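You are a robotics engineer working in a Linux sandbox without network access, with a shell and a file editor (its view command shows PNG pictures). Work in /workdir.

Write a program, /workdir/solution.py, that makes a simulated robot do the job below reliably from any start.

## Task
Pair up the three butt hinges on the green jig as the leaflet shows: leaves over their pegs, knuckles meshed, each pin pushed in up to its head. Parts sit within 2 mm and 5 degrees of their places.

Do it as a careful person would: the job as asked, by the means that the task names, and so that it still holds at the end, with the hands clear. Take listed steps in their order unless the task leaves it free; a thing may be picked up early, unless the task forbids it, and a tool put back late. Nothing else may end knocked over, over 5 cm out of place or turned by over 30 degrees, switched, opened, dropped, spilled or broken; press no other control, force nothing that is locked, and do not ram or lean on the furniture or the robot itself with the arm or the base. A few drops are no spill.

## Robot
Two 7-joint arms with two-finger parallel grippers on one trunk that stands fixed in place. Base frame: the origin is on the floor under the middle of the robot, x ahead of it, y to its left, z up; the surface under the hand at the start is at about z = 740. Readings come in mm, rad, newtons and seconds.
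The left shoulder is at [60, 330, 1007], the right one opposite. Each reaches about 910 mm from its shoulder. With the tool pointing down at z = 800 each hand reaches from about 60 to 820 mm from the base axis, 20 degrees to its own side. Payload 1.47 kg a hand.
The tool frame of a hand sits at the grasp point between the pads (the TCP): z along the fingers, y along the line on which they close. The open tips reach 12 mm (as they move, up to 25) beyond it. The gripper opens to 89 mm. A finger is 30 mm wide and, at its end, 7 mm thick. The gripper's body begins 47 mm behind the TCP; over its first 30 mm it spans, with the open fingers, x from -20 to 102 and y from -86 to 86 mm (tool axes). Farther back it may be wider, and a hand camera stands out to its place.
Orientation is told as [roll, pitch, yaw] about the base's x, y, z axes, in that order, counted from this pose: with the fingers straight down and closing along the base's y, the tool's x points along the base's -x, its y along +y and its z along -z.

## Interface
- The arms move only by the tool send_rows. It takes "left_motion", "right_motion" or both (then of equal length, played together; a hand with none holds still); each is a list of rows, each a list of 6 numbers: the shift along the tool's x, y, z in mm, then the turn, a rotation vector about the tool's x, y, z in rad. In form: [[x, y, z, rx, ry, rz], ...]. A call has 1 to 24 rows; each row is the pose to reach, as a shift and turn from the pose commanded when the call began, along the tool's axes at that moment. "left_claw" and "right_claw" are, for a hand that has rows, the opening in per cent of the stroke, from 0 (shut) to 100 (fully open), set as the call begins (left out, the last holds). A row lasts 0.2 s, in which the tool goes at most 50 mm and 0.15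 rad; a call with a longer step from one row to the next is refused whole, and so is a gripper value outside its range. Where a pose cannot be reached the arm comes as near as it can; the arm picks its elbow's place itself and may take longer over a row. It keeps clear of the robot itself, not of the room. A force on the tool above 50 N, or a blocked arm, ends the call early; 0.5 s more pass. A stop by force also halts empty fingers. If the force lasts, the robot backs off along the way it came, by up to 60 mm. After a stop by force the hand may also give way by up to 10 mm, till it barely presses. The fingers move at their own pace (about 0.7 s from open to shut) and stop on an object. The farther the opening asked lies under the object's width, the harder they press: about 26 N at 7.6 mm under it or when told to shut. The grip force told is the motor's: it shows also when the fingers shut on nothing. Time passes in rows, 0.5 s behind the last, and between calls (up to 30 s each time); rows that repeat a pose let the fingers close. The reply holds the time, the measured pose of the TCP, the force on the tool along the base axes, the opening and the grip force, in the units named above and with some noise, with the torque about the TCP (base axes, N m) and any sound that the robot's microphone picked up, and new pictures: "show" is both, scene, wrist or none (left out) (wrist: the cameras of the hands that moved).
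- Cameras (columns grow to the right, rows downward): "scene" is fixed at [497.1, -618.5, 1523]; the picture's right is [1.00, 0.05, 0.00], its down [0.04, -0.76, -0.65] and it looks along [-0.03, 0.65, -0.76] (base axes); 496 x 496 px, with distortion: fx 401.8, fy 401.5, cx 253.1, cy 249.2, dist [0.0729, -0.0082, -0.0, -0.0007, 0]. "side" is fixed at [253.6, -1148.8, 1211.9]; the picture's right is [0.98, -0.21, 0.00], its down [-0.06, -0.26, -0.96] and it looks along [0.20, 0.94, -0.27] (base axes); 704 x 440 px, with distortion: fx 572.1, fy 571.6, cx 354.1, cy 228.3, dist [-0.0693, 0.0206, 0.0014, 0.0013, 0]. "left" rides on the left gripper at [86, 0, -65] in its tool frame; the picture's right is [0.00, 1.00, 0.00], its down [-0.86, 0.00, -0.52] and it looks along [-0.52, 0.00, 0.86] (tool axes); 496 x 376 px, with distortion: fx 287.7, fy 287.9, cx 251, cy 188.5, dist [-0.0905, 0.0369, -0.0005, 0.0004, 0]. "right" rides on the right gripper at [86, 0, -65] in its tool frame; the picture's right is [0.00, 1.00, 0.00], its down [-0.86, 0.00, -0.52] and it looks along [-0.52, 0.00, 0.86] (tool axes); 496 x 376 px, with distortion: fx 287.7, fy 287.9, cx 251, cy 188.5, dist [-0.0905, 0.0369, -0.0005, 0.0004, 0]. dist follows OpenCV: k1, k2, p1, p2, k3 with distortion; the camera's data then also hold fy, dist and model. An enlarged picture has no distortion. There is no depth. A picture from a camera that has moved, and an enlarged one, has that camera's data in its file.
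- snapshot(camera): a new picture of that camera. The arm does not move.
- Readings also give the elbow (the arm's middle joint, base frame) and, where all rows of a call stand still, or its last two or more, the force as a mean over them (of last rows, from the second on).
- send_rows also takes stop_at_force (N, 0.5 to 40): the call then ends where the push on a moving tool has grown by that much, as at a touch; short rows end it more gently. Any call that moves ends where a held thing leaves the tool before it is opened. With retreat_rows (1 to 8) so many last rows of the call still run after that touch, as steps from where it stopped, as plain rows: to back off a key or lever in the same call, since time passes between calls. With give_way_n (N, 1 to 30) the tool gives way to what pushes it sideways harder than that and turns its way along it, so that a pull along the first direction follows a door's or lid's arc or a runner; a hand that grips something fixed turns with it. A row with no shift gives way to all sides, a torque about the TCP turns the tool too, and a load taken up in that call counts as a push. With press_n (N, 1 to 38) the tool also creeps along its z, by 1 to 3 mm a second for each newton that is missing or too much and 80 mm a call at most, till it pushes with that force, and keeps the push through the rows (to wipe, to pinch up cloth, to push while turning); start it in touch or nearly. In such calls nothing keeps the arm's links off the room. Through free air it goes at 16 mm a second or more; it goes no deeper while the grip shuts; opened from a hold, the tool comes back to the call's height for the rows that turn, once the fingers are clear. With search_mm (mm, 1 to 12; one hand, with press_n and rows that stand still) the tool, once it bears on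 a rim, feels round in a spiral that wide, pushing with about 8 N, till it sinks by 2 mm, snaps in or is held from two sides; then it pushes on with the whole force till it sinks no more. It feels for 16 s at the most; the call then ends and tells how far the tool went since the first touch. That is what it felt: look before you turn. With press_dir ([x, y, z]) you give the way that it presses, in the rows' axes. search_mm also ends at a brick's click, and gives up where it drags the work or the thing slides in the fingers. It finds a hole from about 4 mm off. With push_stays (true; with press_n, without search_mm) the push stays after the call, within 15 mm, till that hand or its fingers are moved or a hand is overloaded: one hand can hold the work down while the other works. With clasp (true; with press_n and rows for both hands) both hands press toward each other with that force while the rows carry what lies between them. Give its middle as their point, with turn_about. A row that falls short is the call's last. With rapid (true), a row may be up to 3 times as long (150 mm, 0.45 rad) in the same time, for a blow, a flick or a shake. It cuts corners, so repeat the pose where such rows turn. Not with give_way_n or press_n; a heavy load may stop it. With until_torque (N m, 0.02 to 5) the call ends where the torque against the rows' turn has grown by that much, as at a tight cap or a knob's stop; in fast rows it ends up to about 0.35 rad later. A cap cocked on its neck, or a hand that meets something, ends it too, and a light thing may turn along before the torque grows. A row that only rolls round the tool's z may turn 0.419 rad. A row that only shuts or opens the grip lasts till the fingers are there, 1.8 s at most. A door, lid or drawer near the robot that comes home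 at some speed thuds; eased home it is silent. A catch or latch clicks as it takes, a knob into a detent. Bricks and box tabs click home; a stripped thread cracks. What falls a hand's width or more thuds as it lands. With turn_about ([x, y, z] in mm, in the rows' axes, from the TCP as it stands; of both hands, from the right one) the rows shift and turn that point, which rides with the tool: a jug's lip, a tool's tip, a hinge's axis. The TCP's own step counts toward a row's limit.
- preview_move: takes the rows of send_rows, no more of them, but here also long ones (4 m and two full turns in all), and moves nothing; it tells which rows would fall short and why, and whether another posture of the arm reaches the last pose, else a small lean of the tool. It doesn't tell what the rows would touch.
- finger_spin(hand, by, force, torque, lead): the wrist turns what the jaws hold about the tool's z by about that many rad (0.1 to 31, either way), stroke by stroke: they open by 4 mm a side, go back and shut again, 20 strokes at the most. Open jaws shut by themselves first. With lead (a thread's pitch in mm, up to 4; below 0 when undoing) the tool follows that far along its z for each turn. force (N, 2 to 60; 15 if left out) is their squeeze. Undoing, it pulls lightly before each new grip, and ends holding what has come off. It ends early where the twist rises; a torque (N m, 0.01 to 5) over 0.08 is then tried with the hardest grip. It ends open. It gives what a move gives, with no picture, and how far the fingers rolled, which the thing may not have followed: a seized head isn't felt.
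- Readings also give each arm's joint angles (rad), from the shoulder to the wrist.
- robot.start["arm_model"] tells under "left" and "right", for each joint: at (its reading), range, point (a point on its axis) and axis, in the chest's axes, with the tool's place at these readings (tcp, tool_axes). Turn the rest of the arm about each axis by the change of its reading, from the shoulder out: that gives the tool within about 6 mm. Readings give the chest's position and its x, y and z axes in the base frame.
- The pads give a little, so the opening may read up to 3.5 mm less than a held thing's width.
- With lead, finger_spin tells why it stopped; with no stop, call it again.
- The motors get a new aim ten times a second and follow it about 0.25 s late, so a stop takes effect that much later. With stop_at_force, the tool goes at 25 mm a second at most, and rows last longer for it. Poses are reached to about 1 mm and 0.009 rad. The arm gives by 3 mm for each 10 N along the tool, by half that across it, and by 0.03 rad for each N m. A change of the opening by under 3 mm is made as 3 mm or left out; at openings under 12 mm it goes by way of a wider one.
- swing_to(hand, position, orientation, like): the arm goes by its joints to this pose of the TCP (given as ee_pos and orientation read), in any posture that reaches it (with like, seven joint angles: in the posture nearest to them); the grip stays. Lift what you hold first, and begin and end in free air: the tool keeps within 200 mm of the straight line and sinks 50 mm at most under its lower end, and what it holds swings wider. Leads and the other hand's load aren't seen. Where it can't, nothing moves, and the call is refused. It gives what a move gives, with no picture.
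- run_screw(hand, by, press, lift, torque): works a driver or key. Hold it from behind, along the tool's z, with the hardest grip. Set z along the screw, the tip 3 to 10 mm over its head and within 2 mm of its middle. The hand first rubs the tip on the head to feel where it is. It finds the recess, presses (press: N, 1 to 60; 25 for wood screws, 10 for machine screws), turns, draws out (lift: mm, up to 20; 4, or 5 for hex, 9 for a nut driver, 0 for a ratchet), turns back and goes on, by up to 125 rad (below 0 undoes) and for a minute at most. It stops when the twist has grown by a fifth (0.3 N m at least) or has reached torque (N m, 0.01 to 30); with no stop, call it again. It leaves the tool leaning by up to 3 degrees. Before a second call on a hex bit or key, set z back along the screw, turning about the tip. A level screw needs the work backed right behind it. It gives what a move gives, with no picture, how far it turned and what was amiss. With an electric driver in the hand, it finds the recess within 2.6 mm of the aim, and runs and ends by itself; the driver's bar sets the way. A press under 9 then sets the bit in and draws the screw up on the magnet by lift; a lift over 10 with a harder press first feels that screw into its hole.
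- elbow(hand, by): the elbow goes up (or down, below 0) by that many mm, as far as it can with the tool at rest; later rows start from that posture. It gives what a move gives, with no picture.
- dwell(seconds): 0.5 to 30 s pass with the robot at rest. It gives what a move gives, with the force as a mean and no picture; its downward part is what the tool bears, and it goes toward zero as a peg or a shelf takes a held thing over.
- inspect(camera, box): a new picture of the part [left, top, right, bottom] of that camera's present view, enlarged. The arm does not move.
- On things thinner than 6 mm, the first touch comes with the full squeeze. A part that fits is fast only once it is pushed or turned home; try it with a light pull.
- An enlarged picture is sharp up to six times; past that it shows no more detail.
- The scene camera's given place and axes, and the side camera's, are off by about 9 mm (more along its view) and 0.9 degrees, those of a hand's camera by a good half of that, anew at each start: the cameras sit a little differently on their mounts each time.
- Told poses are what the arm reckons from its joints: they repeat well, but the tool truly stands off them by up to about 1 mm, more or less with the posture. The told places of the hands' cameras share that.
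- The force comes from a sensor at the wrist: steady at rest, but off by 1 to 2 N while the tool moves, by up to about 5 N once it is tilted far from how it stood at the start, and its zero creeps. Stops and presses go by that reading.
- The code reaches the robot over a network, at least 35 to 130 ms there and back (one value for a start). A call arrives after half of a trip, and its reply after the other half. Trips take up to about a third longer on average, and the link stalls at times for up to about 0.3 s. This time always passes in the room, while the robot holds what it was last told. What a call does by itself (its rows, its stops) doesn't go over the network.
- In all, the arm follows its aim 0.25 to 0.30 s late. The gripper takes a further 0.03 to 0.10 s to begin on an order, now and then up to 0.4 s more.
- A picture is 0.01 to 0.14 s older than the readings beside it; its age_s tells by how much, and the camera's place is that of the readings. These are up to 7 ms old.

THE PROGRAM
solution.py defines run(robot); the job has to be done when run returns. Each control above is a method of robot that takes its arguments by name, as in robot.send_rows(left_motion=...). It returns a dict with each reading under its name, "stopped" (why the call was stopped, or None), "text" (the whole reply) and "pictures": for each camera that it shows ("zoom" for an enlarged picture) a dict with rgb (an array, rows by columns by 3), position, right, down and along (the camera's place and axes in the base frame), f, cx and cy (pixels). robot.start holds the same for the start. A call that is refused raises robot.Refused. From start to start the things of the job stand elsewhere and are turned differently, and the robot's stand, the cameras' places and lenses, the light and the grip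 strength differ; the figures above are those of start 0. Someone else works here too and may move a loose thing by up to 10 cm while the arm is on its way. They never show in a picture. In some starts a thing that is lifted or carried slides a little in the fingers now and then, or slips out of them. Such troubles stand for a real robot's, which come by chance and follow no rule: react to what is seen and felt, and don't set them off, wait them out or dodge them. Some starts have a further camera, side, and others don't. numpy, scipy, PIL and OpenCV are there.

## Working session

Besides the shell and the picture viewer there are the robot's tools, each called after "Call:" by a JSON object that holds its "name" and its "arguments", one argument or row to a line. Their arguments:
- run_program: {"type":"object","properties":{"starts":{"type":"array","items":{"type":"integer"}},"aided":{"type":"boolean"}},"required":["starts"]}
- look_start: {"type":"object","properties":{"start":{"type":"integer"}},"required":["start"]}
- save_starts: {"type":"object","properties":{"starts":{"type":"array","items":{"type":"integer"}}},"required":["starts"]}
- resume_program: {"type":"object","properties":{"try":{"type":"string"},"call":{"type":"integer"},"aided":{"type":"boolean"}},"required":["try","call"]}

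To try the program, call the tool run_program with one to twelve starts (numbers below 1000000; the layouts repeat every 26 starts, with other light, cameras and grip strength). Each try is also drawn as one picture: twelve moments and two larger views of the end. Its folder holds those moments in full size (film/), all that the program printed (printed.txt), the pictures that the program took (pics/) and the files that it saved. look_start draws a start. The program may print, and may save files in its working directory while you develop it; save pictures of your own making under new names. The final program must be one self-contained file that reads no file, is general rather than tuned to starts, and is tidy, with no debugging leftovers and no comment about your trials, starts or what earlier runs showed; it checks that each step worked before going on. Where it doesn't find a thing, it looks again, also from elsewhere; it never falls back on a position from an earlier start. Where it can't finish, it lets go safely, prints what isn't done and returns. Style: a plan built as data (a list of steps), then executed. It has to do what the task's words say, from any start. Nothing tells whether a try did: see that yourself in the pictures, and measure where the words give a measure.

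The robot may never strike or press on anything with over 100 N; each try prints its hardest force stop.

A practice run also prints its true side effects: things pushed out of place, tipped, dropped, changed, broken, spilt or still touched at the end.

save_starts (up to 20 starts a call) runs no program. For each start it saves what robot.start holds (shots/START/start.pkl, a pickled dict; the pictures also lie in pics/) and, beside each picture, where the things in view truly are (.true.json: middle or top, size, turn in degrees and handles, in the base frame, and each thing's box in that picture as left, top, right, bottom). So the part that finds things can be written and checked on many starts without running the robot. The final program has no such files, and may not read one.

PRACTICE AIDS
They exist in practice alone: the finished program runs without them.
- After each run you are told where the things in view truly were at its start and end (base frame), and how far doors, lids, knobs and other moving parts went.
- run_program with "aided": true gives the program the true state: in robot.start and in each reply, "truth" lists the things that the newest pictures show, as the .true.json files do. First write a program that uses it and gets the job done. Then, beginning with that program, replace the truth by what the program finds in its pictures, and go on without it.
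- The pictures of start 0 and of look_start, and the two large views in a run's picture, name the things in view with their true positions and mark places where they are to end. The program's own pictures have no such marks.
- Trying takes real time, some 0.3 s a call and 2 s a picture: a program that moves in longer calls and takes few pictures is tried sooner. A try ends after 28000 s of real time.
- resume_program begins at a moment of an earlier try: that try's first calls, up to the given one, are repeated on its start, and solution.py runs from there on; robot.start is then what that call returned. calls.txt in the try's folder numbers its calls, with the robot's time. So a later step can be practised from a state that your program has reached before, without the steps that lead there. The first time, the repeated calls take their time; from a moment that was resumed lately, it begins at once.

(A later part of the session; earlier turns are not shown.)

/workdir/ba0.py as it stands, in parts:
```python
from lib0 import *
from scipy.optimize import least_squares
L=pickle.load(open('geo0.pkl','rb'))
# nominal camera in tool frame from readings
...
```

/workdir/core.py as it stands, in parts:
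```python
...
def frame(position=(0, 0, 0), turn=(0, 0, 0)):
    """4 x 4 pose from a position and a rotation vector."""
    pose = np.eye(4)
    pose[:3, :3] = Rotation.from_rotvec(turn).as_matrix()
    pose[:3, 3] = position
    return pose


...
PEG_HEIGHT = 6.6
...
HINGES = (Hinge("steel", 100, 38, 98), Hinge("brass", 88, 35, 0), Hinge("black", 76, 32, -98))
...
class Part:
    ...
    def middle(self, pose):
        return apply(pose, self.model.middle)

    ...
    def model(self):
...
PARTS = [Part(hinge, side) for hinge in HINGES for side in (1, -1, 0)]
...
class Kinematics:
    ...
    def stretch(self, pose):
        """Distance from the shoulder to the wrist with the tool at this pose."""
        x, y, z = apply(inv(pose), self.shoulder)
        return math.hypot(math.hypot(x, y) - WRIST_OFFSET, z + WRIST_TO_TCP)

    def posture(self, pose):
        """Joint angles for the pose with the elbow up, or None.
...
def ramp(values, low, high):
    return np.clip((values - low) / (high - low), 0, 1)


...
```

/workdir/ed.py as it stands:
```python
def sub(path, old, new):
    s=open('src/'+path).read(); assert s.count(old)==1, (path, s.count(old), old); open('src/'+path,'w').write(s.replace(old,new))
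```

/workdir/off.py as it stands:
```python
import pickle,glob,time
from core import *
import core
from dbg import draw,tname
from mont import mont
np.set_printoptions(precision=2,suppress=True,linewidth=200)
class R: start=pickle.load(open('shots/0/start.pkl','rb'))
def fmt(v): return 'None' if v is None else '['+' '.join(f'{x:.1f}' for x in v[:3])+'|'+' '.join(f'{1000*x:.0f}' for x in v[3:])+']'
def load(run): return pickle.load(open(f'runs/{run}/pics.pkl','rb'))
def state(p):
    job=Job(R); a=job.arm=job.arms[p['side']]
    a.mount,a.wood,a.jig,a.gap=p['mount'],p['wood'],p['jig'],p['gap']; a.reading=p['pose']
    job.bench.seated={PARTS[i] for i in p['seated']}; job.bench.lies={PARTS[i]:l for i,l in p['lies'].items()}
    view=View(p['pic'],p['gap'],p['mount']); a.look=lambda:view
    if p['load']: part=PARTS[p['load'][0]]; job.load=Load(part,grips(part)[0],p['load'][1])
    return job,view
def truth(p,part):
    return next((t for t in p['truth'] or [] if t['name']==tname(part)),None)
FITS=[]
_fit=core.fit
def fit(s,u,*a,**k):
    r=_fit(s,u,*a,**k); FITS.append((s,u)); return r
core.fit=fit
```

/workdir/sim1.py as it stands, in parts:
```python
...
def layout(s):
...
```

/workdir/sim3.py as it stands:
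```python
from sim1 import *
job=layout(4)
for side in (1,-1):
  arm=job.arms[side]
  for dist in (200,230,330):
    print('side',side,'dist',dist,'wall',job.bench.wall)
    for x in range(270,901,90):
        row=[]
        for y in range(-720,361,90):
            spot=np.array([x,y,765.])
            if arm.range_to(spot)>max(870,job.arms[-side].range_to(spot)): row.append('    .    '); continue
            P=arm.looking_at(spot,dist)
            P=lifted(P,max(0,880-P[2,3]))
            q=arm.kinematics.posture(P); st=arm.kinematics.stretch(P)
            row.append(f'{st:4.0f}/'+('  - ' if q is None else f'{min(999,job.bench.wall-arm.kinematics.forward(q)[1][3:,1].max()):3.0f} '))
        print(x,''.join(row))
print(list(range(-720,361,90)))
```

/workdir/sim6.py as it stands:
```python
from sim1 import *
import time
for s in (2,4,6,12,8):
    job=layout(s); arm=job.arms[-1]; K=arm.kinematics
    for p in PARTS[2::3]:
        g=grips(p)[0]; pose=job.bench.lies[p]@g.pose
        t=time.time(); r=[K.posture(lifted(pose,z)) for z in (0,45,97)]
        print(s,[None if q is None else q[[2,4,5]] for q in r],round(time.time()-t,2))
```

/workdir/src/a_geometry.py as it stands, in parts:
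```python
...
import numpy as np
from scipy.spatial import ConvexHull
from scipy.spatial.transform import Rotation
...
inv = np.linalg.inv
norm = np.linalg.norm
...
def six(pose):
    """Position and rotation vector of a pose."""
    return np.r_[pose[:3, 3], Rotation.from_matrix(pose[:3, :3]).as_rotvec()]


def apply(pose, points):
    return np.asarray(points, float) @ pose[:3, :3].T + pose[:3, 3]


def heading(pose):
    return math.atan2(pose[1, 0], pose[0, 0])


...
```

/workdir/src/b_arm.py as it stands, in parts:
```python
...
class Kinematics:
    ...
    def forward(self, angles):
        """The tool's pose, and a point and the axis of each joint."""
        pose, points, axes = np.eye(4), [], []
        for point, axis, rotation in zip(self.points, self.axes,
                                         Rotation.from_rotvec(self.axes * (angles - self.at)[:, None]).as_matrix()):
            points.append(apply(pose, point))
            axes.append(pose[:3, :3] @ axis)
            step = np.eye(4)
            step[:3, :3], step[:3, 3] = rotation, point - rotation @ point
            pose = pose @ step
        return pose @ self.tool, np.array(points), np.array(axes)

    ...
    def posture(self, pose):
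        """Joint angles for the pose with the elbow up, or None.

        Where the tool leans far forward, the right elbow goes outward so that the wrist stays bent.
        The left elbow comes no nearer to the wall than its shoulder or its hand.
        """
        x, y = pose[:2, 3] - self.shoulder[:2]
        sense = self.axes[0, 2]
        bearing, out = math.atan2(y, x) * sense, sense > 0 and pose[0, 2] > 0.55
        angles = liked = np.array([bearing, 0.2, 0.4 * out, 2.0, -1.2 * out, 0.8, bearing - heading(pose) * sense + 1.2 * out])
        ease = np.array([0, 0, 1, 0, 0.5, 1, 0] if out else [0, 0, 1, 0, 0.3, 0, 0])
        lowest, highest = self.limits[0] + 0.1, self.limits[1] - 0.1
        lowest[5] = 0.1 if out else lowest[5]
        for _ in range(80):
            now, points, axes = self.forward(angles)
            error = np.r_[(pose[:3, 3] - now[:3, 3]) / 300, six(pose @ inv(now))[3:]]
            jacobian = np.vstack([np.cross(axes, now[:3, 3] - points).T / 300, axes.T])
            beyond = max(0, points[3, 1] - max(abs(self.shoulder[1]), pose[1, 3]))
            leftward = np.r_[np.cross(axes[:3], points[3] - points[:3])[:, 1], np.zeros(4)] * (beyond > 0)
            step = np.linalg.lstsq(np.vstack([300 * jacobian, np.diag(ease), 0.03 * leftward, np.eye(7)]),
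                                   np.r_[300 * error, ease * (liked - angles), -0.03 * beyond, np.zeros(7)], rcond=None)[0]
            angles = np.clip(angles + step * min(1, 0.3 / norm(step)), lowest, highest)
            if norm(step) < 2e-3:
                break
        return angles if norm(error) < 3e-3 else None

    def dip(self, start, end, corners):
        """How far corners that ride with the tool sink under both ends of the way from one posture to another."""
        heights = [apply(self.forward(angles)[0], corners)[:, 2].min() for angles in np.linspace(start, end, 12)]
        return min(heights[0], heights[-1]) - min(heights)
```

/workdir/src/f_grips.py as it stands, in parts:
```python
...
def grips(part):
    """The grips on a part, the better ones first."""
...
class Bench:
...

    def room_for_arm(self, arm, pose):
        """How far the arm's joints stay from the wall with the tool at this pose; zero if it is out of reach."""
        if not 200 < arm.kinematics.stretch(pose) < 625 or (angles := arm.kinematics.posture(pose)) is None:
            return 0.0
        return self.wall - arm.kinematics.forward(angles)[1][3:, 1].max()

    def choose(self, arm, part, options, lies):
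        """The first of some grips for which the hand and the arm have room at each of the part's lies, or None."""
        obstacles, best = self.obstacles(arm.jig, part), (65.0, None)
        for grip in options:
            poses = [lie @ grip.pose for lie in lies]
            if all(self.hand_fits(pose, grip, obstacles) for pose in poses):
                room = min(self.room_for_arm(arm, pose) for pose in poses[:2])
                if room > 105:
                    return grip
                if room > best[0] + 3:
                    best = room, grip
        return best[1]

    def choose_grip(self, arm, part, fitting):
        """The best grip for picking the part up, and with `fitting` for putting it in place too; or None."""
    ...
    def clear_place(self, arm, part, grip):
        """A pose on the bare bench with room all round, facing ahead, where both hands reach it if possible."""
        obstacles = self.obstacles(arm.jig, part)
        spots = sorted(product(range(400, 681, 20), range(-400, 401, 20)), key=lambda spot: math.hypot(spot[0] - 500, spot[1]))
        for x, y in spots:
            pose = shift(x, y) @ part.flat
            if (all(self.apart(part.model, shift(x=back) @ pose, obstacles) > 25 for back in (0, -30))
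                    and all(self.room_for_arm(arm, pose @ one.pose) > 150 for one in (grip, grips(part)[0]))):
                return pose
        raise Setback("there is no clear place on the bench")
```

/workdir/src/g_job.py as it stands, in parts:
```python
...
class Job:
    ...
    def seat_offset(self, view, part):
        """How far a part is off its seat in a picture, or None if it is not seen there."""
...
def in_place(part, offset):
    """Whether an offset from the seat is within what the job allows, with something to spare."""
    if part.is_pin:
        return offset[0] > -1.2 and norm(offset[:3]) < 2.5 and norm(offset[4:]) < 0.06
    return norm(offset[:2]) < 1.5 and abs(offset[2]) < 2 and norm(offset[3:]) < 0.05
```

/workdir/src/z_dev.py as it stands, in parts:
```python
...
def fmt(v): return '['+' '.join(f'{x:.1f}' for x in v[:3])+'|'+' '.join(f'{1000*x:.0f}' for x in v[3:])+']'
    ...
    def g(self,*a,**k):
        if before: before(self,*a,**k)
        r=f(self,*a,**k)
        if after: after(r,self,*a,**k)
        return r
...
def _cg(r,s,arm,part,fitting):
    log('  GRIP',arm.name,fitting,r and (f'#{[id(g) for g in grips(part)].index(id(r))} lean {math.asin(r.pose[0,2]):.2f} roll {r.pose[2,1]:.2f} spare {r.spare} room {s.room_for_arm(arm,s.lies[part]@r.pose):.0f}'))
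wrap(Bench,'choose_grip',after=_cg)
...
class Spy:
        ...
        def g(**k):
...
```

```bash
cd /workdir && cp src/b_arm.py /tmp/b_old.py && python - <<'E'
s=open('src/b_arm.py').read()
i=s.index("        x, y = pose[:2, 3] - self.shoulder[:2]"); j=s.index("    def dip(")
s=s[:i]+'''        x, y = pose[:2, 3] - self.shoulder[:2]
        sense = self.axes[0, 2]
        bearing, out = math.atan2(y, x) * sense, sense > 0 and pose[0, 2] > 0.55
        liked = np.array([bearing, 0.2, 0.4 * out, 2.0, -1.2 * out, 0.8, bearing - heading(pose) * sense + 1.2 * out])
        lowest, highest = self.limits[0] + 0.1, self.limits[1] - 0.1
        lowest[5] = 0.2 if out else lowest[5]

        def errors(angles):
            now, points = self.forward(angles)
            beyond = max(0, points[3, 1] - max(abs(self.shoulder[1]), pose[1, 3]))
            return np.r_[six(inv(pose) @ now) * np.repeat((0.1, 30), 3), (angles - liked)[[2, 4]] * (1, 0.3), 0.03 * beyond]

        found = least_squares(errors, liked.clip(lowest + 0.1, highest - 0.1), bounds=(lowest, highest), ftol=1e-3, max_nfev=60)
        return found.x if norm(found.fun[:6]) < 0.3 else None

'''+s[j:]
s=s.replace('''"""The tool's pose, and a point and the axis of each joint."""
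        pose, points, axes = np.eye(4), [], []
        for point, axis, rotation in zip(self.points, self.axes,
                                         Rotation.from_rotvec(self.axes * (angles - self.at)[:, None]).as_matrix()):
            points.append(apply(pose, point))
            axes.append(pose[:3, :3] @ axis)
''','''"""The tool's pose, and a point on each joint's axis."""
        pose, points = np.eye(4), []
        for point, rotation in zip(self.points, Rotation.from_rotvec(self.axes * (angles - self.at)[:, None]).as_matrix()):
            points.append(apply(pose, point))
''').replace("np.array(points), np.array(axes)","np.array(points)")
open('src/b_arm.py','w').write(s)
from ed import sub
sub('a_geometry.py','from scipy.spatial import','from scipy.optimize import least_squares\nfrom scipy.spatial import')
E
./mk.sh src/z_dev.py; python sim6.py; time python sim4.py;  python sim3.py | sed -n '10,18p;37,45p'
```

```text
2 [array([ 0.70, -2.47,  0.20]), array([ 0.87, -2.18,  0.20]), array([ 1.05, -1.85,  0.20])] 0.05
2 [array([ 0.83, -2.38,  0.20]), array([ 0.96, -2.11,  0.20]), array([ 1.10, -1.79,  0.20])] 0.04
2 [array([ 0.92, -2.23,  0.20]), array([ 1.01, -1.98,  0.20]), array([ 1.12, -1.67,  0.20])] 0.03
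4 [array([ 1.04, -2.05,  0.20]), array([ 1.13, -1.82,  0.20]), array([ 1.25, -1.50,  0.20])] 0.04
4 [array([ 1.05, -1.80,  0.20]), array([ 1.12, -1.58,  0.20]), array([ 1.22, -1.26,  0.20])] 0.05
4 [array([ 1.04, -1.52,  0.20]), array([ 1.10, -1.30,  0.20]), array([ 1.17, -0.96,  0.20])] 0.05
6 [array([ 0.62, -2.56,  0.20]), array([ 0.85, -2.24,  0.20]), array([ 1.07, -1.90,  0.20])] 0.05
6 [array([ 0.79, -2.48,  0.20]), array([ 0.95, -2.19,  0.20]), array([ 1.13, -1.85,  0.20])] 0.04
6 [array([ 0.90, -2.34,  0.20]), array([ 1.01, -2.08,  0.20]), array([ 1.15, -1.76,  0.20])] 0.04
12 [array([ 0.78, -2.57,  0.20]), array([ 0.98, -2.25,  0.20]), array([ 1.18, -1.90,  0.20])] 0.05
12 [array([ 0.91, -2.43,  0.20]), array([ 1.04, -2.14,  0.20]), array([ 1.20, -1.81,  0.20])] 0.04
12 [array([ 0.97, -2.24,  0.20]), array([ 1.07, -1.99,  0.20]), array([ 1.20, -1.67,  0.20])] 0.04
8 [array([ 0.63, -2.27,  0.20]), array([ 0.74, -2.03,  0.20]), array([ 0.87, -1.72,  0.20])] 0.03
8 [array([ 0.75, -2.22,  0.20]), array([ 0.84, -1.98,  0.20]), array([ 0.95, -1.68,  0.20])] 0.04
8 [array([ 0.84, -2.11,  0.20]), array([ 0.91, -1.89,  0.20]), array([ 0.99, -1.59,  0.20])] 0.04
0  0/21[0.33]  0/ 5(0.4,-1.8,0.37>0.4,-1.4,0.80)  0/24[0.23]  0/ 2(0.4,-2.0,0.29>0.4,-1.5,0.64)  0/ 0[0.41]  0/ 1(0.4,-2.1,0.23>0.4,-1.8,0.48)
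1  0/13[0.23]  0/ 2(0.5,-1.9,0.20>0.4,-1.5,0.70)  0/13[0.13]  5/ 0(0.6,-2.0,0.20>0.4,-1.6,0.54)  0/ 0[0.33] 14/ 0(0.7,-2.0,0.20>0.4,-1.9,0.39)
2  0/20[0.13] 15/ 0(0.9,-2.2,0.20>0.4,-1.5,0.72)  0/20[0.01] 40/ 0(1.0,-2.1,0.20>0.4,-1.6,0.56)  0/ 4[0.23] 54/ 0(1.0,-2.0,0.20>0.4,-1.9,0.40)
3  0/58[0.32]  0/15(0.4,-2.0,0.21>0.4,-1.3,0.85)  0/41[0.22]  0/ 5(0.6,-2.1,0.20>0.4,-1.5,0.69)  0/12[0.29]  7/ 0(0.7,-2.1,0.20>0.4,-1.6,0.54)
4  0/20[-0.10] 100/ 0(1.1,-1.8,0.20>0.4,-1.6,0.62)  0/21[0.11] 100/ 0(1.1,-1.6,0.20>0.4,-1.8,0.47)  0/16[0.03] 83/ 0(1.1,-1.3,0.20>0.4,-2.0,0.32)
5 13/ 7[0.29]  0/ 5(0.4,-1.8,0.28>0.4,-1.4,0.76)  0/ 3[0.43]  0/ 2(0.4,-1.9,0.21>0.4,-1.5,0.60)  0/ 7[0.24]  2/ 0(0.5,-1.9,0.20>0.4,-1.7,0.46)
6  0/20[0.05]  4/ 0(0.8,-2.3,0.20>0.4,-1.5,0.70)  0/14[0.16] 28/ 0(0.9,-2.2,0.20>0.4,-1.6,0.54)  0/ 8[-0.04] 46/ 0(1.0,-2.1,0.20>0.4,-1.9,0.39)
7  0/34[0.20]  0/ 7(0.5,-1.9,0.20>0.4,-1.3,0.85)  0/ 5[0.00]  5/ 0(0.6,-1.9,0.20>0.4,-1.5,0.69)  0/ 3[0.16] 16/ 0(0.7,-1.9,0.20>0.4,-1.6,0.54)
8  0/ 6[0.32] 12/ 0(0.7,-2.0,0.20>0.4,-1.6,0.62)  1/ 0[0.42] 27/ 0(0.8,-2.0,0.20>0.4,-1.8,0.47)  0/ 5[0.22] 34/ 0(0.9,-1.9,0.20>0.4,-2.0,0.32)
9  0/24[0.49]  0/ 6(0.5,-1.9,0.20>0.4,-1.4,0.76)  0/20[0.20]  4/ 0(0.6,-2.0,0.20>0.4,-1.5,0.60)  0/ 2[0.38] 14/ 0(0.7,-2.0,0.20>0.4,-1.7,0.46)
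10  0/18[0.04]  0/ 5(0.7,-2.3,0.20>0.4,-1.5,0.72)  0/13[-0.07] 13/ 0(0.9,-2.3,0.20>0.4,-1.6,0.56)  0/ 5[0.15] 34/ 0(1.0,-2.3,0.20>0.4,-1.9,0.40)
11  0/30[0.22]  0/ 8(0.4,-2.0,0.32>0.4,-1.5,0.72)  0/31[0.38]  0/ 5(0.4,-2.2,0.25>0.4,-1.6,0.56)  0/10[0.19]  0/ 1(0.5,-2.4,0.20>0.4,-1.9,0.40)
12  0/18[0.07]  9/ 0(1.0,-2.3,0.20>0.4,-1.3,0.87)  0/11[-0.02] 45/ 0(1.0,-2.2,0.20>0.4,-1.5,0.72)  0/ 4[0.17] 68/ 0(1.1,-2.0,0.20>0.4,-1.6,0.56)
side 1 dist 230 wall 489.0
270     .        .        .     706/  -  617/428  531/358  448/285  369/208  299/148  241/154  258/157  284/158  281/129 
360     .        .        .     704/  -  620/430  537/364  458/296  385/228  321/166  269/154  232/156  229/158  232/129 
450     .        .        .        .     631/435  551/373  477/310  410/250  351/197  304/160  270/157  252/158  249/129 
540     .        .        .        .     643/440  575/384  505/326  442/271  388/223  345/187  314/167  297/160  294/129 
630     .        .        .        .        .     598/394  539/341  481/290  431/244  391/208  363/182  347/166  345/129 
720     .        .        .        .        .        .     570/354  526/306  480/262  443/224  417/193  403/172  401/129 
810     .        .        .        .        .        .        .     558/318  527/275  501/236  477/203  464/196  462/129 
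900     .        .        .        .        .        .        .        .     574/283  539/240  523/276  514/205  513/122 
side -1 dist 230 wall 489.0
270  345/843  278/770  243/737  269/783  281/812  284/759  258/669  241/579  299/489  370/399  448/309  531/219  618/129 
360  363/866  302/808  255/772  224/769  232/807  229/759  232/669  269/579  321/489  386/399  458/309  537/219  620/129 
450  389/891  334/842  291/812  262/804  249/814  252/759  270/669  304/579  352/489  410/399  478/309  552/219  631/129 
540  423/936  372/869  333/839  307/824  294/820  297/759  314/669  345/579  388/489  442/399  505/309  575/219  644/129 
630  463/975  417/924  380/858  356/835  345/822  347/759  363/669  391/579  431/489  481/399  540/309  599/219     .    
720  510/999  467/999  433/999  411/939  401/849  403/759  418/669  443/579  480/489  526/399  571/309     .        .    
810  546/999  519/999  492/999  472/939  462/849  464/759  477/669  501/579  527/489  558/399     .        .        .    
900  604/999  560/999  533/999  519/939  513/849  514/759  523/669  539/579     .        .        .        .        .    
real	0m7.715s
user	0m7.825s
sys	0m0.068s
```

```bash
cd /workdir && python - <<'E'
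from ed import sub
sub('f_grips.py','''    def room_for_arm(self, arm, pose):
        """How far the arm's joints stay from the wall with the tool at this pose; zero if it is out of reach."""
        if not 200 < arm.kinematics.stretch(pose) < 625 or (angles := arm.kinematics.posture(pose)) is None:
            return 0.0
        return self.wall - arm.kinematics.forward(angles)[1][3:, 1].max()
''','''    def ease(self, arm, pose):
        """From 0, where the arm cannot take a pose, to 1, where it is well off the wall and its wrist well bent."""
        if not 200 < arm.kinematics.stretch(pose) < 625 or (angles := arm.kinematics.posture(pose)) is None:
            return 0.0
        room = self.wall - arm.kinematics.forward(angles)[1][3:, 1].max()
        return min(ramp(room, 65, 105), ramp(angles[5], -0.8, 0.19))
''')
sub('f_grips.py','''        """The first of some grips for which the hand and the arm have room at each of the part's lies, or None."""
        obstacles, best = self.obstacles(arm.jig, part), (65.0, None)
''','''        """Of the grips for which the hand has room at each of the part's lies, the first of the easiest; or None."""
        obstacles, best = self.obstacles(arm.jig, part), (0.0, None)
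''')
sub('f_grips.py','''                room = min(self.room_for_arm(arm, pose) for pose in poses[:2])
                if room > 105:
                    return grip
                if room > best[0] + 3:
                    best = room, grip
        return best[1]
''','''                ease = min(self.ease(arm, pose) for pose in poses[:2])
                if ease > best[0] + 0.04:
                    best = ease, grip
                if best[0] > 0.96:
                    break
        return best[1]
''')
sub('f_grips.py','self.room_for_arm(arm, pose @ one.pose) > 150','self.ease(arm, pose @ one.pose) > 0.5')
sub('z_dev.py','room {s.room_for_arm(arm,s.lies[part]@r.pose):.0f}','ease {s.ease(arm,s.lies[part]@r.pose):.2f}')
sub('g_job.py','''    """Whether an offset from the seat is within what the job allows, with something to spare."""
    if part.is_pin:
        return offset[0] > -1.2 and norm(offset[:3]) < 2.5 and norm(offset[4:]) < 0.06
    return norm(offset[:2]) < 1.5 and abs(offset[2]) < 2 and norm(offset[3:]) < 0.05
''','''    """Whether, by its offset from the seat, a pin is in up to its head or a leaf is down over both its pegs."""
    if part.is_pin:
        return offset[0] > -1.2 and norm(offset[:3]) < 2.5 and norm(offset[4:]) < 0.06
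    moves = apply(frame(offset[:3], offset[3:]), part.model.corners) - part.model.corners
    return norm(moves[:, :2], axis=1).max() < 2.2 and -5 < moves[:, 2].min() and moves[:, 2].max() < PEG_HEIGHT / 2
''')
E
./mk.sh src/z_dev.py; cat > sim7.py <<'E'
from sim1 import *
import time
for s in range(13):
    job=layout(s); out=[]; t=time.time()
    for p in PARTS:
        arm=job.arms[1 if p.side>0 else -1]; g=job.bench.choose_grip(arm,p,True)
        out.append('None' if g is None else f'#{[id(x) for x in grips(p)].index(id(g))}/{math.asin(g.pose[0,2]):.2f}/{job.bench.ease(arm,job.bench.lies[p]@g.pose):.2f}')
        job.bench.seated.add(p)
    print(s,' '.join(out),round(time.time()-t))
E
python sim7.py > /tmp/a &
cat > t7.py <<'E'
from off import *
import sys
for run in sys.argv[1:]:
  print('#',run)
  for p in load(run):
    if p['who']!='look_at_station': continue
    job,view=state(p); a=job.arm
    spot=apply(view.camera,(0,0,200)); h=min(HINGES,key=lambda h:abs(apply(a.jig,(0,h.station,0))[1]-spot[1]))
    out=[]
    for part in h.leaves:
        t=truth(p,part); there=t is not None and norm(np.array(t['centre'])-part.middle(a.jig@part.seat))<3
        FITS.clear(); o=job.seat_offset(view,part); sup=FITS[-1][0][-1].support
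        ok=o is not None and in_place(part,o)
        if not there or not ok or sup<.68: out.append(f"{part} there={there} ok={ok} {sup:.2f} {fmt(FITS[-1][1][0].offset)}")
    if out: print(p['call'],' | '.join(out))
E
python t7.py 024_start2 024_start4 024_start6 023_start0 023_start7 019_start1; wait; cat /tmp/a
```

```text
# 024_start2
55 steel two-knuckle leaf there=False ok=False 0.37 [0.6 0.9 -5.0|9 -4 -1]
152 brass two-knuckle leaf there=False ok=False 0.46 [0.4 0.3 -4.4|6 2 1]
248 black two-knuckle leaf there=False ok=False 0.39 [-0.1 0.5 -2.6|9 -11 7]
# 024_start4
55 steel two-knuckle leaf there=False ok=False 0.43 [0.9 1.0 -1.2|-5 16 13]
152 brass two-knuckle leaf there=False ok=False 0.46 [0.8 0.7 -0.1|-8 -7 8]
248 black two-knuckle leaf there=False ok=False 0.36 [0.9 0.4 -2.3|-9 -49 14]
275 black two-knuckle leaf there=False ok=False 0.37 [0.8 0.5 -2.2|-7 -46 9]
# 024_start6
55 steel two-knuckle leaf there=False ok=False 0.39 [0.4 1.0 -4.0|6 10 -5]
152 brass two-knuckle leaf there=False ok=False 0.37 [0.8 0.8 -3.0|13 31 4]
248 black two-knuckle leaf there=False ok=False 0.39 [-0.1 1.0 -2.3|6 -13 11]
283 black two-knuckle leaf there=False ok=False 0.43 [-0.2 0.6 -3.1|13 -13 3]
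# 023_start0
50 steel two-knuckle leaf there=False ok=False 0.32 [0.9 0.9 -2.3|5 26 7]
160 brass two-knuckle leaf there=False ok=False 0.39 [0.6 1.2 -6.0|9 -5 17]
242 black two-knuckle leaf there=False ok=False 0.33 [0.4 -0.2 -3.8|4 -32 27]
# 023_start7
46 steel two-knuckle leaf there=False ok=False 0.42 [0.5 1.1 -4.6|13 4 4]
147 brass two-knuckle leaf there=False ok=False 0.50 [0.6 0.9 -5.2|10 -1 6]
229 black two-knuckle leaf there=False ok=False 0.47 [-0.2 0.8 -2.2|13 9 -18]
# 019_start1
46 steel two-knuckle leaf there=False ok=False 0.36 [0.9 0.7 -3.1|12 37 5]
133 brass two-knuckle leaf there=False ok=False 0.34 [0.8 0.9 -1.2|15 8 8]
181 brass three-knuckle leaf there=False ok=False 0.38 [0.9 -1.0 -0.9|-7 23 3] | brass two-knuckle leaf there=False ok=False 0.47 [-0.7 -0.6 2.3|-4 -2 -9]
193 brass three-knuckle leaf there=False ok=False 0.34 [0.2 -0.3 -1.2|-20 37 -39] | brass two-knuckle leaf there=False ok=False 0.44 [1.4 0.5 -1.1|22 12 -19]
0 #3/0.25/0.98 #0/0.45/1.00 #0/0.75/1.00 #0/0.45/1.00 #0/0.45/1.00 #0/0.75/1.00 #0/0.45/0.96 #1/0.35/1.00 #0/0.75/1.00 1
1 #3/0.25/1.00 #0/0.45/0.99 #0/0.75/1.00 #1/0.35/1.00 #2/0.55/0.99 #0/0.75/1.00 #3/0.25/1.00 #0/0.45/1.00 #0/0.75/1.00 1
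2 #1/0.35/1.00 #2/0.55/1.00 #0/0.75/1.00 #5/0.15/1.00 #5/0.15/1.00 #0/0.75/1.00 #0/0.45/1.00 #4/0.65/1.00 #0/0.75/1.00 1
3 #0/0.45/1.00 #4/0.65/1.00 #0/0.75/1.00 #0/0.45/1.00 #9/0.35/0.96 #0/0.75/1.00 #0/0.45/1.00 #0/0.45/1.00 #0/0.75/1.00 2
4 #0/0.45/1.00 #5/0.15/1.00 #0/0.75/1.00 #5/0.15/1.00 #5/0.15/1.00 #0/0.75/1.00 #2/0.55/1.00 #4/0.65/1.00 #0/0.75/1.00 1
5 #0/0.45/1.00 #4/0.65/1.00 #0/0.75/1.00 #9/0.35/1.00 #0/0.45/1.00 #0/0.75/1.00 #0/0.45/1.00 #0/0.45/0.99 #0/0.75/1.00 1
6 #1/0.35/1.00 #3/0.25/1.00 #0/0.75/1.00 #0/0.45/1.00 #1/0.35/0.98 #0/0.75/1.00 #1/0.35/1.00 #3/0.25/0.98 #0/0.75/1.00 1
7 #0/0.45/1.00 #4/0.65/1.00 #0/0.75/1.00 #5/0.15/1.00 #3/0.25/1.00 #0/0.75/1.00 #2/0.55/1.00 #1/0.35/0.98 #0/0.75/1.00 1
8 #1/0.35/1.00 #0/0.45/1.00 #0/0.75/1.00 #0/0.45/0.99 #0/0.45/1.00 #0/0.75/1.00 #0/0.45/0.94 #0/0.45/0.99 #0/0.75/1.00 2
9 #3/0.25/1.00 #4/0.65/1.00 #0/0.75/1.00 #3/0.25/0.99 #0/0.45/0.97 #0/0.75/1.00 #8/0.45/0.95 #0/0.45/1.00 #0/0.75/1.00 3
10 #1/0.35/1.00 #4/0.65/1.00 #0/0.75/1.00 #5/0.15/1.00 #4/0.65/1.00 #0/0.75/1.00 #0/0.45/1.00 #3/0.25/0.97 #0/0.75/1.00 2
11 #5/0.15/1.00 #5/0.15/0.98 #0/0.75/1.00 #0/0.45/0.99 #5/0.15/1.00 #0/0.75/1.00 #3/0.25/1.00 #4/0.65/1.00 #0/0.75/1.00 1
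12 #3/0.25/1.00 #4/0.65/1.00 #0/0.75/1.00 #3/0.25/1.00 #4/0.65/1.00 #0/0.75/1.00 #3/0.25/1.00 #3/0.25/1.00 #0/0.75/1.00 2
```

```bash
cd /workdir && ls && wc -l src/*.py && cat mk.sh && cat sm.sh && cat src/a_geometry.py src/b_arm.py
```

```text
ba0.py
core.py
dbg.py
dev.txt
e1.py
ed.py
geo0.pkl
geo1.pkl
geofit.py
gfing.py
gjig.pkl
gjig.py
gleaf.py
gpin.py
he0.npy
jl.py
lay.py
lib0.py
mk.sh
mont.py
off.py
old
pics
runs
shots
sim1.py
sim2.py
sim3.py
sim4.py
sim5.py
sim6.py
sim7.py
sm.sh
solution.py
src
start0
t1.py
t10.py
t2.py
t3.py
t4.py
t5.py
t6.py
t7.py
t8.py
t9.py
tri.py
v
  320 src/a_geometry.py
   54 src/b_arm.py
  141 src/c_vision.py
   95 src/d_search.py
   32 src/dev_collect.py
   96 src/e_motion.py
  168 src/f_grips.py
  445 src/g_job.py
   43 src/h_plan.py
   15 src/x1.py
   24 src/x2.py
  124 src/z_dev.py
 1557 total
#!/bin/bash
cd /workdir; cat src/[a-h]_*.py > core.py; cat core.py "$@" > solution.py
#!/bin/bash
# short summary of runs
cd /workdir; for d in "$@"; do for r in runs/${d}*; do echo "# $r"; grep -h "SETBACK\|SLID\|SHORT\|STOP\|TRUTH\|REFUSED\|SOUND\|PUTDOWN\|^END\|^FINAL\|Error" $r/dev.txt | cut -c1-${W:-190} | head -${N:-25}; done; done
"""Pair up three butt hinges on the green jig.

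The hand cameras find the jig and the parts by fitting edge models to their
pictures. Each part is picked up, measured in the fingers, brought to its
place and checked there. Lengths are in mm, angles in rad, forces in N.
"""
import math
from collections import Counter
from dataclasses import dataclass
from functools import cached_property, lru_cache
from itertools import product

import cv2
import numpy as np
from scipy.optimize import least_squares
from scipy.spatial import ConvexHull
from scipy.spatial.transform import Rotation

# ---------------------------------------------------------------- frames

inv = np.linalg.inv
norm = np.linalg.norm


def frame(position=(0, 0, 0), turn=(0, 0, 0)):
    """4 x 4 pose from a position and a rotation vector."""
    pose = np.eye(4)
    pose[:3, :3] = Rotation.from_rotvec(turn).as_matrix()
    pose[:3, 3] = position
    return pose


def shift(x=0.0, y=0.0, z=0.0):
    return frame((x, y, z))


def turn(x=0.0, y=0.0, z=0.0):
    return frame(turn=(x, y, z))


def six(pose):
    """Position and rotation vector of a pose."""
    return np.r_[pose[:3, 3], Rotation.from_matrix(pose[:3, :3]).as_rotvec()]


def apply(pose, points):
    return np.asarray(points, float) @ pose[:3, :3].T + pose[:3, 3]


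def heading(pose):
    return math.atan2(pose[1, 0], pose[0, 0])


def lifted(pose, height):
    return shift(z=height) @ pose


def leaning(lean, yaw=0.0, roll=0.0):
    """Tool axes with the camera ahead and the fingers `lean` forward of straight down."""
    return turn(z=yaw) @ turn(x=roll) @ turn(y=-lean) @ turn(x=math.pi)


# ---------------------------------------------------------------- shapes

FAR = 30.0              # distances beyond this are not told apart


def block(xs, ys, zs):
    return np.array([(x, y, z) for x in xs for y in ys for z in zs], float)


def lathe(origin, axis, profile, sides=24):
    """Corners of a turned body; the profile lists (place along the axis, radius)."""
    angles = 2 * np.pi * np.arange(sides) / sides
    rings = [np.c_[np.full(sides, at), r * np.cos(angles), r * np.sin(angles)] for at, r in profile]
    return np.roll(np.vstack(rings), axis, axis=1) + origin


class Solid:
    """A convex body."""

    def __init__(self, corners):
        self.corners = np.asarray(corners, float)
        self.hull = ConvexHull(self.corners)
        self.planes = np.unique(self.hull.equations.round(6), axis=0)
        self.middle = (self.corners.min(0) + self.corners.max(0)) / 2
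        self.radius = norm(self.corners - self.middle, axis=1).max()

    def edges(self):
        """Each edge as its two ends and the normals of its two faces."""
        normals = self.hull.equations[:, :3]
        for i, neighbours in enumerate(self.hull.neighbors):
            for k, j in enumerate(neighbours):
                if j > i and normals[i] @ normals[j] < 0.9999:
                    a, b = self.corners[np.delete(self.hull.simplices[i], k)]
                    yield a, b, normals[i], normals[j]

    def hides(self, points, eye):
        """Which points the body hides from the eye."""
        rays, to_middle = eye - points, self.middle - points
        along = np.clip((rays * to_middle).sum(1) / (rays * rays).sum(1), 0, 1)
        near = norm(to_middle - along[:, None] * rays, axis=1) < self.radius
        depth = -0.12 - points[near] @ self.planes[:, :3].T - self.planes[:, 3]
        rate = rays[near] @ self.planes[:, :3].T + 1e-9
        crossing = depth / rate
        hidden = np.zeros(len(points), bool)
        hidden[near] = (np.where(rate < 0, crossing, 0).max(1).clip(0)
                        < np.where(rate > 0, crossing, 1).min(1).clip(None, 1))
        return hidden

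    def distance(self, points):
        """Lower bound of the nearest point's distance from the body; negative inside."""
        near = points[norm(points - self.middle, axis=1) < self.radius + FAR]
        return (near @ self.planes[:, :3].T + self.planes[:, 3]).max(1).min(initial=FAR)


class Model:
    """Convex bodies and the sampled edges by which a picture shows them.

    `rims` are circles (middle, axis, side they face, radius); `bulk` are
    bodies that hide things but whose own edges are not looked for. `cue` tells how
    an edge shows: as a step in colour, as one in hue alone (where highlights would be
    false edges) or as a ridge. A `slim` model is placed by its axis and its ends.
    """

    def __init__(self, bodies, rims=(), bulk=(), spacing=1.5, cue="colour", slim=False):
        self.cue = cue
        self.solids = [Solid(corners) for corners in bodies]
        lines = [edge for solid in self.solids for edge in solid.edges()]
        self.solids += [Solid(corners) for corners in bulk]
        for middle, axis, side, radius in rims:
            circle, normal = lathe(middle, axis, [(0, radius)]), side * np.eye(3)[axis]
            lines += [(a, b, normal, normal) for a, b in zip(circle, np.roll(circle, 1, 0))]
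        rows = []
        for a, b, one, other in lines:
            length = norm(b - a)
            count = math.ceil(length / spacing)
            sharp = one is other or (one @ other < 0.7 and cue == "colour")
            rows += [np.r_[a + (b - a) * (i + 0.5) / count, (b - a) / length, one, other, sharp,
                           math.sqrt(length / count / spacing)] for i in range(count)]
        rows = np.array(rows)
        self.points, self.tangents, *self.normals = np.hsplit(rows[:, :12], 4)
        self.sharp, self.weights = rows[:, 12] > 0, rows[:, 13]
        self.anchors = self.points * (1, 0, 0) if slim else self.points
        self.corners = np.vstack([solid.corners for solid in self.solids])
        self.middle = (self.corners.min(0) + self.corners.max(0)) / 2
        self.radius = norm(self.corners - self.middle, axis=1).max()

    def hides(self, points, eye):
        return np.any([solid.hides(points, eye) for solid in self.solids], axis=0)

    def distance(self, other, pose):
        """How near the edges and corners of another model, placed in this one's frame, come to it."""
        points = apply(pose, np.vstack([other.points, other.corners]))
        return min(solid.distance(points) for solid in self.solids)

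    def outline(self, eye):
        """Indices of the edge samples that show from the eye."""
        one, other = (((eye - self.points) * normal).sum(1) > 0 for normal in self.normals)
        index = np.flatnonzero((one != other) | (self.sharp & one))
        return index[~self.hides(self.points[index], eye)]


# ---------------------------------------------------------------- the things of the job

BENCH_Z = 740.0
RAIL_HEIGHT = 22.0      # the racks hold the parts so high above the bench
BLOCK_HEIGHT = 34.0     # the jig's blocks carry the leaves so high
PEG_HEIGHT = 6.6
PLATE = 3.0             # thickness of a leaf
KNUCKLE = 6.0           # radius of a knuckle, and the height of its bore
SHANK, HEAD = 3.0, 6.5  # radii of a pin
HEAD_LENGTH = 13.0


@dataclass(frozen=True)
class Hinge:
    """The jig's frame: on the bench under the front end of the middle hinge, x along the pins."""
    finish: str
    length: float
    width: float        # of a leaf, from the pin's axis to its outer edge
    station: float      # y of its axis on the jig

    @property
    def leaves(self):
        return Part(self, 1), Part(self, -1)

    def holes(self, side):
        """(x, y) of a leaf's screw holes, from the middle of the hinge."""
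        x = self.length / 2 - (10 if side > 0 else 20)
        return [(end * x, side * (self.width - 13)) for end in (-1, 1)]

    def knuckles(self, side):
        """From and to where a leaf's knuckles run along the axis."""
        pitch, end = self.length / 5, self.length / 2
        return [(max(-end, (k - 0.5) * pitch + 0.5 - (k == -2)), min(end, (k + 0.5) * pitch - 0.5 + (k == 2)))
                for k in ((-2, 0, 2) if side > 0 else (-1, 1))]


HINGES = (Hinge("steel", 100, 38, 98), Hinge("brass", 88, 35, 0), Hinge("black", 76, 32, -98))


@dataclass(frozen=True)
class Part:
    """A leaf (side +1: three knuckles, plate to the left; -1: two knuckles) or a pin (side 0).

    A leaf's frame lies under the middle of its knuckles' axis, a pin's on its axis under the head.
    """
    hinge: Hinge
    side: int

    def __str__(self):
        return f"{self.hinge.finish} {('pin', 'three-knuckle leaf', 'two-knuckle leaf')[self.side]}"

    @property
    def is_pin(self):
        return self.side == 0

    @property
    def seat(self):
        """Where the part belongs, in the jig's frame."""
        if self.is_pin:
            return shift(0, self.hinge.station, BLOCK_HEIGHT + KNUCKLE)
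        return shift(self.hinge.length / 2, self.hinge.station, BLOCK_HEIGHT)

    @property
    def racked(self):
        """How it lies on its rack, over the base's origin."""
        return shift(z=BENCH_Z + RAIL_HEIGHT + SHANK * self.is_pin)

    @property
    def flat(self):
        """How it lies on the bare bench."""
        if self.is_pin:
            return shift(z=BENCH_Z + HEAD) @ turn(y=(HEAD - SHANK) / self.hinge.length)
        return shift(z=BENCH_Z)

    def middle(self, pose):
        return apply(pose, self.model.middle)

    @property
    @lru_cache(maxsize=None)
    def rack(self):
        """The stretch of rack under it, in its frame."""
        x, y, _ = self.model.middle
        half, floor = 25 if self.is_pin else 36, BENCH_Z - self.racked[2, 3]
        x += 38 - self.hinge.length / 2 if self.is_pin else 0
        return Model([block((x - 42, x + 42), (y - half, y + half), (floor, floor + 9.5))]
                     + [block((x + end * 22, x + end * 30), (y - half, y + half), (floor + 9.5, 0)) for end in (-1, 1)],
                     spacing=3)

    @property
    @lru_cache(maxsize=None)
    def centre_line(self):
        """Of a pin's shank."""
        return Model([lathe((0, 0, 0), 0, [(10, 0.02), (self.hinge.length - 8, 0.02)], 4)], cue="ridge")

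    @property
    @lru_cache(maxsize=None)
    def model(self):
        length, width, side = self.hinge.length, self.hinge.width, self.side
        if self.is_pin:
            return Model([lathe((0, 0, 0), 0, [(-HEAD_LENGTH, 4.5), (-11.6, HEAD), (-1, HEAD), (0, 5.5)]),
                          lathe((0, 0, 0), 0, [(-1, SHANK), (length - 4.7, SHANK), (length - 1, 1.4)])],
                         cue="colour" if self.hinge.finish == "black" else "hue", slim=True)
        spans = self.hinge.knuckles(side)
        plate = block((-length / 2, length / 2), (7 * side, width * side), (0, PLATE))
        knuckles = [lathe((0, 0, KNUCKLE), 0, [(a, KNUCKLE), (b, KNUCKLE)]) for a, b in spans]
        rims = [((x, y, PLATE), 2, 1, 4.1) for x, y in self.hinge.holes(side)]
        rims += [((x, y, 0), 2, -1, 2.7) for x, y in self.hinge.holes(side)]
        tabs = [block(span, (2 * side, 8 * side), (0, PLATE)) for span in spans]
        return Model([plate] + knuckles, rims, tabs)


def jig_model():
    bodies = [block((0.2, 119.4), (-149.5, 149.5), (0, 10.1))]
    for hinge in HINGES:
        y, half, end = hinge.station, hinge.width - 7.1, hinge.length
        bodies.append(block((1.05, end - 0.15), (y - half, y + half), (10.1, BLOCK_HEIGHT)))
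        bodies.append(block((end + 1.15, end + 8.9), (y - 5.9, y + 5.9), (10.1, 45.9)))
        bodies += [lathe((end / 2 + x, y + across, BLOCK_HEIGHT), 2,
                         [(0, 2.35), (2.4, 2.35), (PEG_HEIGHT, 0.86)], 16)
                   for x, across in hinge.holes(1) + hinge.holes(-1)]
    return Model(bodies, spacing=2.5)


JIG = jig_model()
LEAFLET = Model([np.vstack([block((145, 400), (-220, 220), (0,)), block((290, 400), (-220, 220), (220,))])], spacing=10)
PARTS = [Part(hinge, side) for hinge in HINGES for side in (1, -1, 0)]

# ---------------------------------------------------------------- the hand

STROKE = 88.9
CAMERA = shift(86.3, 0, -64.7) @ turn(y=-0.543) @ turn(z=math.pi / 2)
PALM = Model([block((-20, 102), (-60, 60), (-47, -77)), block((-42, 42), (-50, 50), (-77, -200))], spacing=8)
WRIST_OFFSET, WRIST_TO_TCP = 76.0, 247.0


def fingertip(gap):
    """How far the fingers reach beyond the TCP; they swing on links of 55 mm."""
    return math.sqrt(55 ** 2 - (gap / 2 - 9) ** 2) - 30.5


def slab(half_width, ys, top, tip, corner):
    """A finger's plate with a rounded end."""
    arc = [(half_width - corner * (1 - math.cos(a)), tip - corner * (1 - math.sin(a)))
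           for a in np.linspace(0, math.pi / 2, 6)]
    return np.array([(s * x, y, z) for x, z in arc + [(half_width, top)] for s in (1, -1) for y in ys])


@lru_cache(maxsize=64)
def hand_model(gap):
    """The fingers and their links in the tool's frame."""
    tip, y = fingertip(gap), gap / 2
    finger = [slab(15, (y, y + 2), tip - 40, tip - 1, 2.5), slab(16, (y + 2, y + 7), tip - 42, tip, 3)]
    bulk = [slab(9, (y + 7, y + 15), tip - 42, tip - 5, 7),
            np.vstack([block((-13, 13), (y + 1, y + 21), (tip - 37, tip - 50)), block((-13, 13), (y, y + 45), (tip - 65,))])]
    mirror = np.array([1, -1, 1])
    return Model(finger + [body * mirror for body in finger], bulk=bulk + [body * mirror for body in bulk], spacing=1.0)

# ---------------------------------------------------------------- the arm's kinematics

class Kinematics:
    """One arm as a chain of joint axes, used to choose postures with the elbow up."""

    def __init__(self, model, chest):
        self.at = np.array(model["at"])
        self.limits = np.array(model["range"]).T
        self.axes = np.array(model["axis"])
        self.points = np.array(model["point"]) + chest
        self.tool = frame(np.array(model["tcp"]) + chest)
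        self.tool[:3, :3] = Rotation.from_matrix(np.array(model["tool_axes"]).T).as_matrix()
        self.shoulder = self.points[0]

    def forward(self, angles):
        """The tool's pose, and a point on each joint's axis."""
        pose, points = np.eye(4), []
        for point, rotation in zip(self.points, Rotation.from_rotvec(self.axes * (angles - self.at)[:, None]).as_matrix()):
            points.append(apply(pose, point))
            step = np.eye(4)
            step[:3, :3], step[:3, 3] = rotation, point - rotation @ point
            pose = pose @ step
        return pose @ self.tool, np.array(points)

    def stretch(self, pose):
        """Distance from the shoulder to the wrist with the tool at this pose."""
        x, y, z = apply(inv(pose), self.shoulder)
        return math.hypot(math.hypot(x, y) - WRIST_OFFSET, z + WRIST_TO_TCP)

    def posture(self, pose):
        """Joint angles for the pose with the elbow up, or None.

        Where the tool leans far forward, the right elbow goes outward so that the wrist stays bent.
        The left elbow comes no nearer to the wall than its shoulder or its hand.
        """
        x, y = pose[:2, 3] - self.shoulder[:2]
        sense = self.axes[0, 2]
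        bearing, out = math.atan2(y, x) * sense, sense > 0 and pose[0, 2] > 0.55
        liked = np.array([bearing, 0.2, 0.4 * out, 2.0, -1.2 * out, 0.8, bearing - heading(pose) * sense + 1.2 * out])
        lowest, highest = self.limits[0] + 0.1, self.limits[1] - 0.1
        lowest[5] = 0.2 if out else lowest[5]

        def errors(angles):
            now, points = self.forward(angles)
            beyond = max(0, points[3, 1] - max(abs(self.shoulder[1]), pose[1, 3]))
            return np.r_[six(inv(pose) @ now) * np.repeat((0.1, 30), 3), (angles - liked)[[2, 4]] * (1, 0.3), 0.03 * beyond]

        found = least_squares(errors, liked.clip(lowest + 0.1, highest - 0.1), bounds=(lowest, highest), ftol=1e-3, max_nfev=60)
        return found.x if norm(found.fun[:6]) < 0.3 else None

    def dip(self, start, end, corners):
        """How far corners that ride with the tool sink under both ends of the way from one posture to another."""
        heights = [apply(self.forward(angles)[0], corners)[:, 2].min() for angles in np.linspace(start, end, 12)]
        return min(heights[0], heights[-1]) - min(heights)
```

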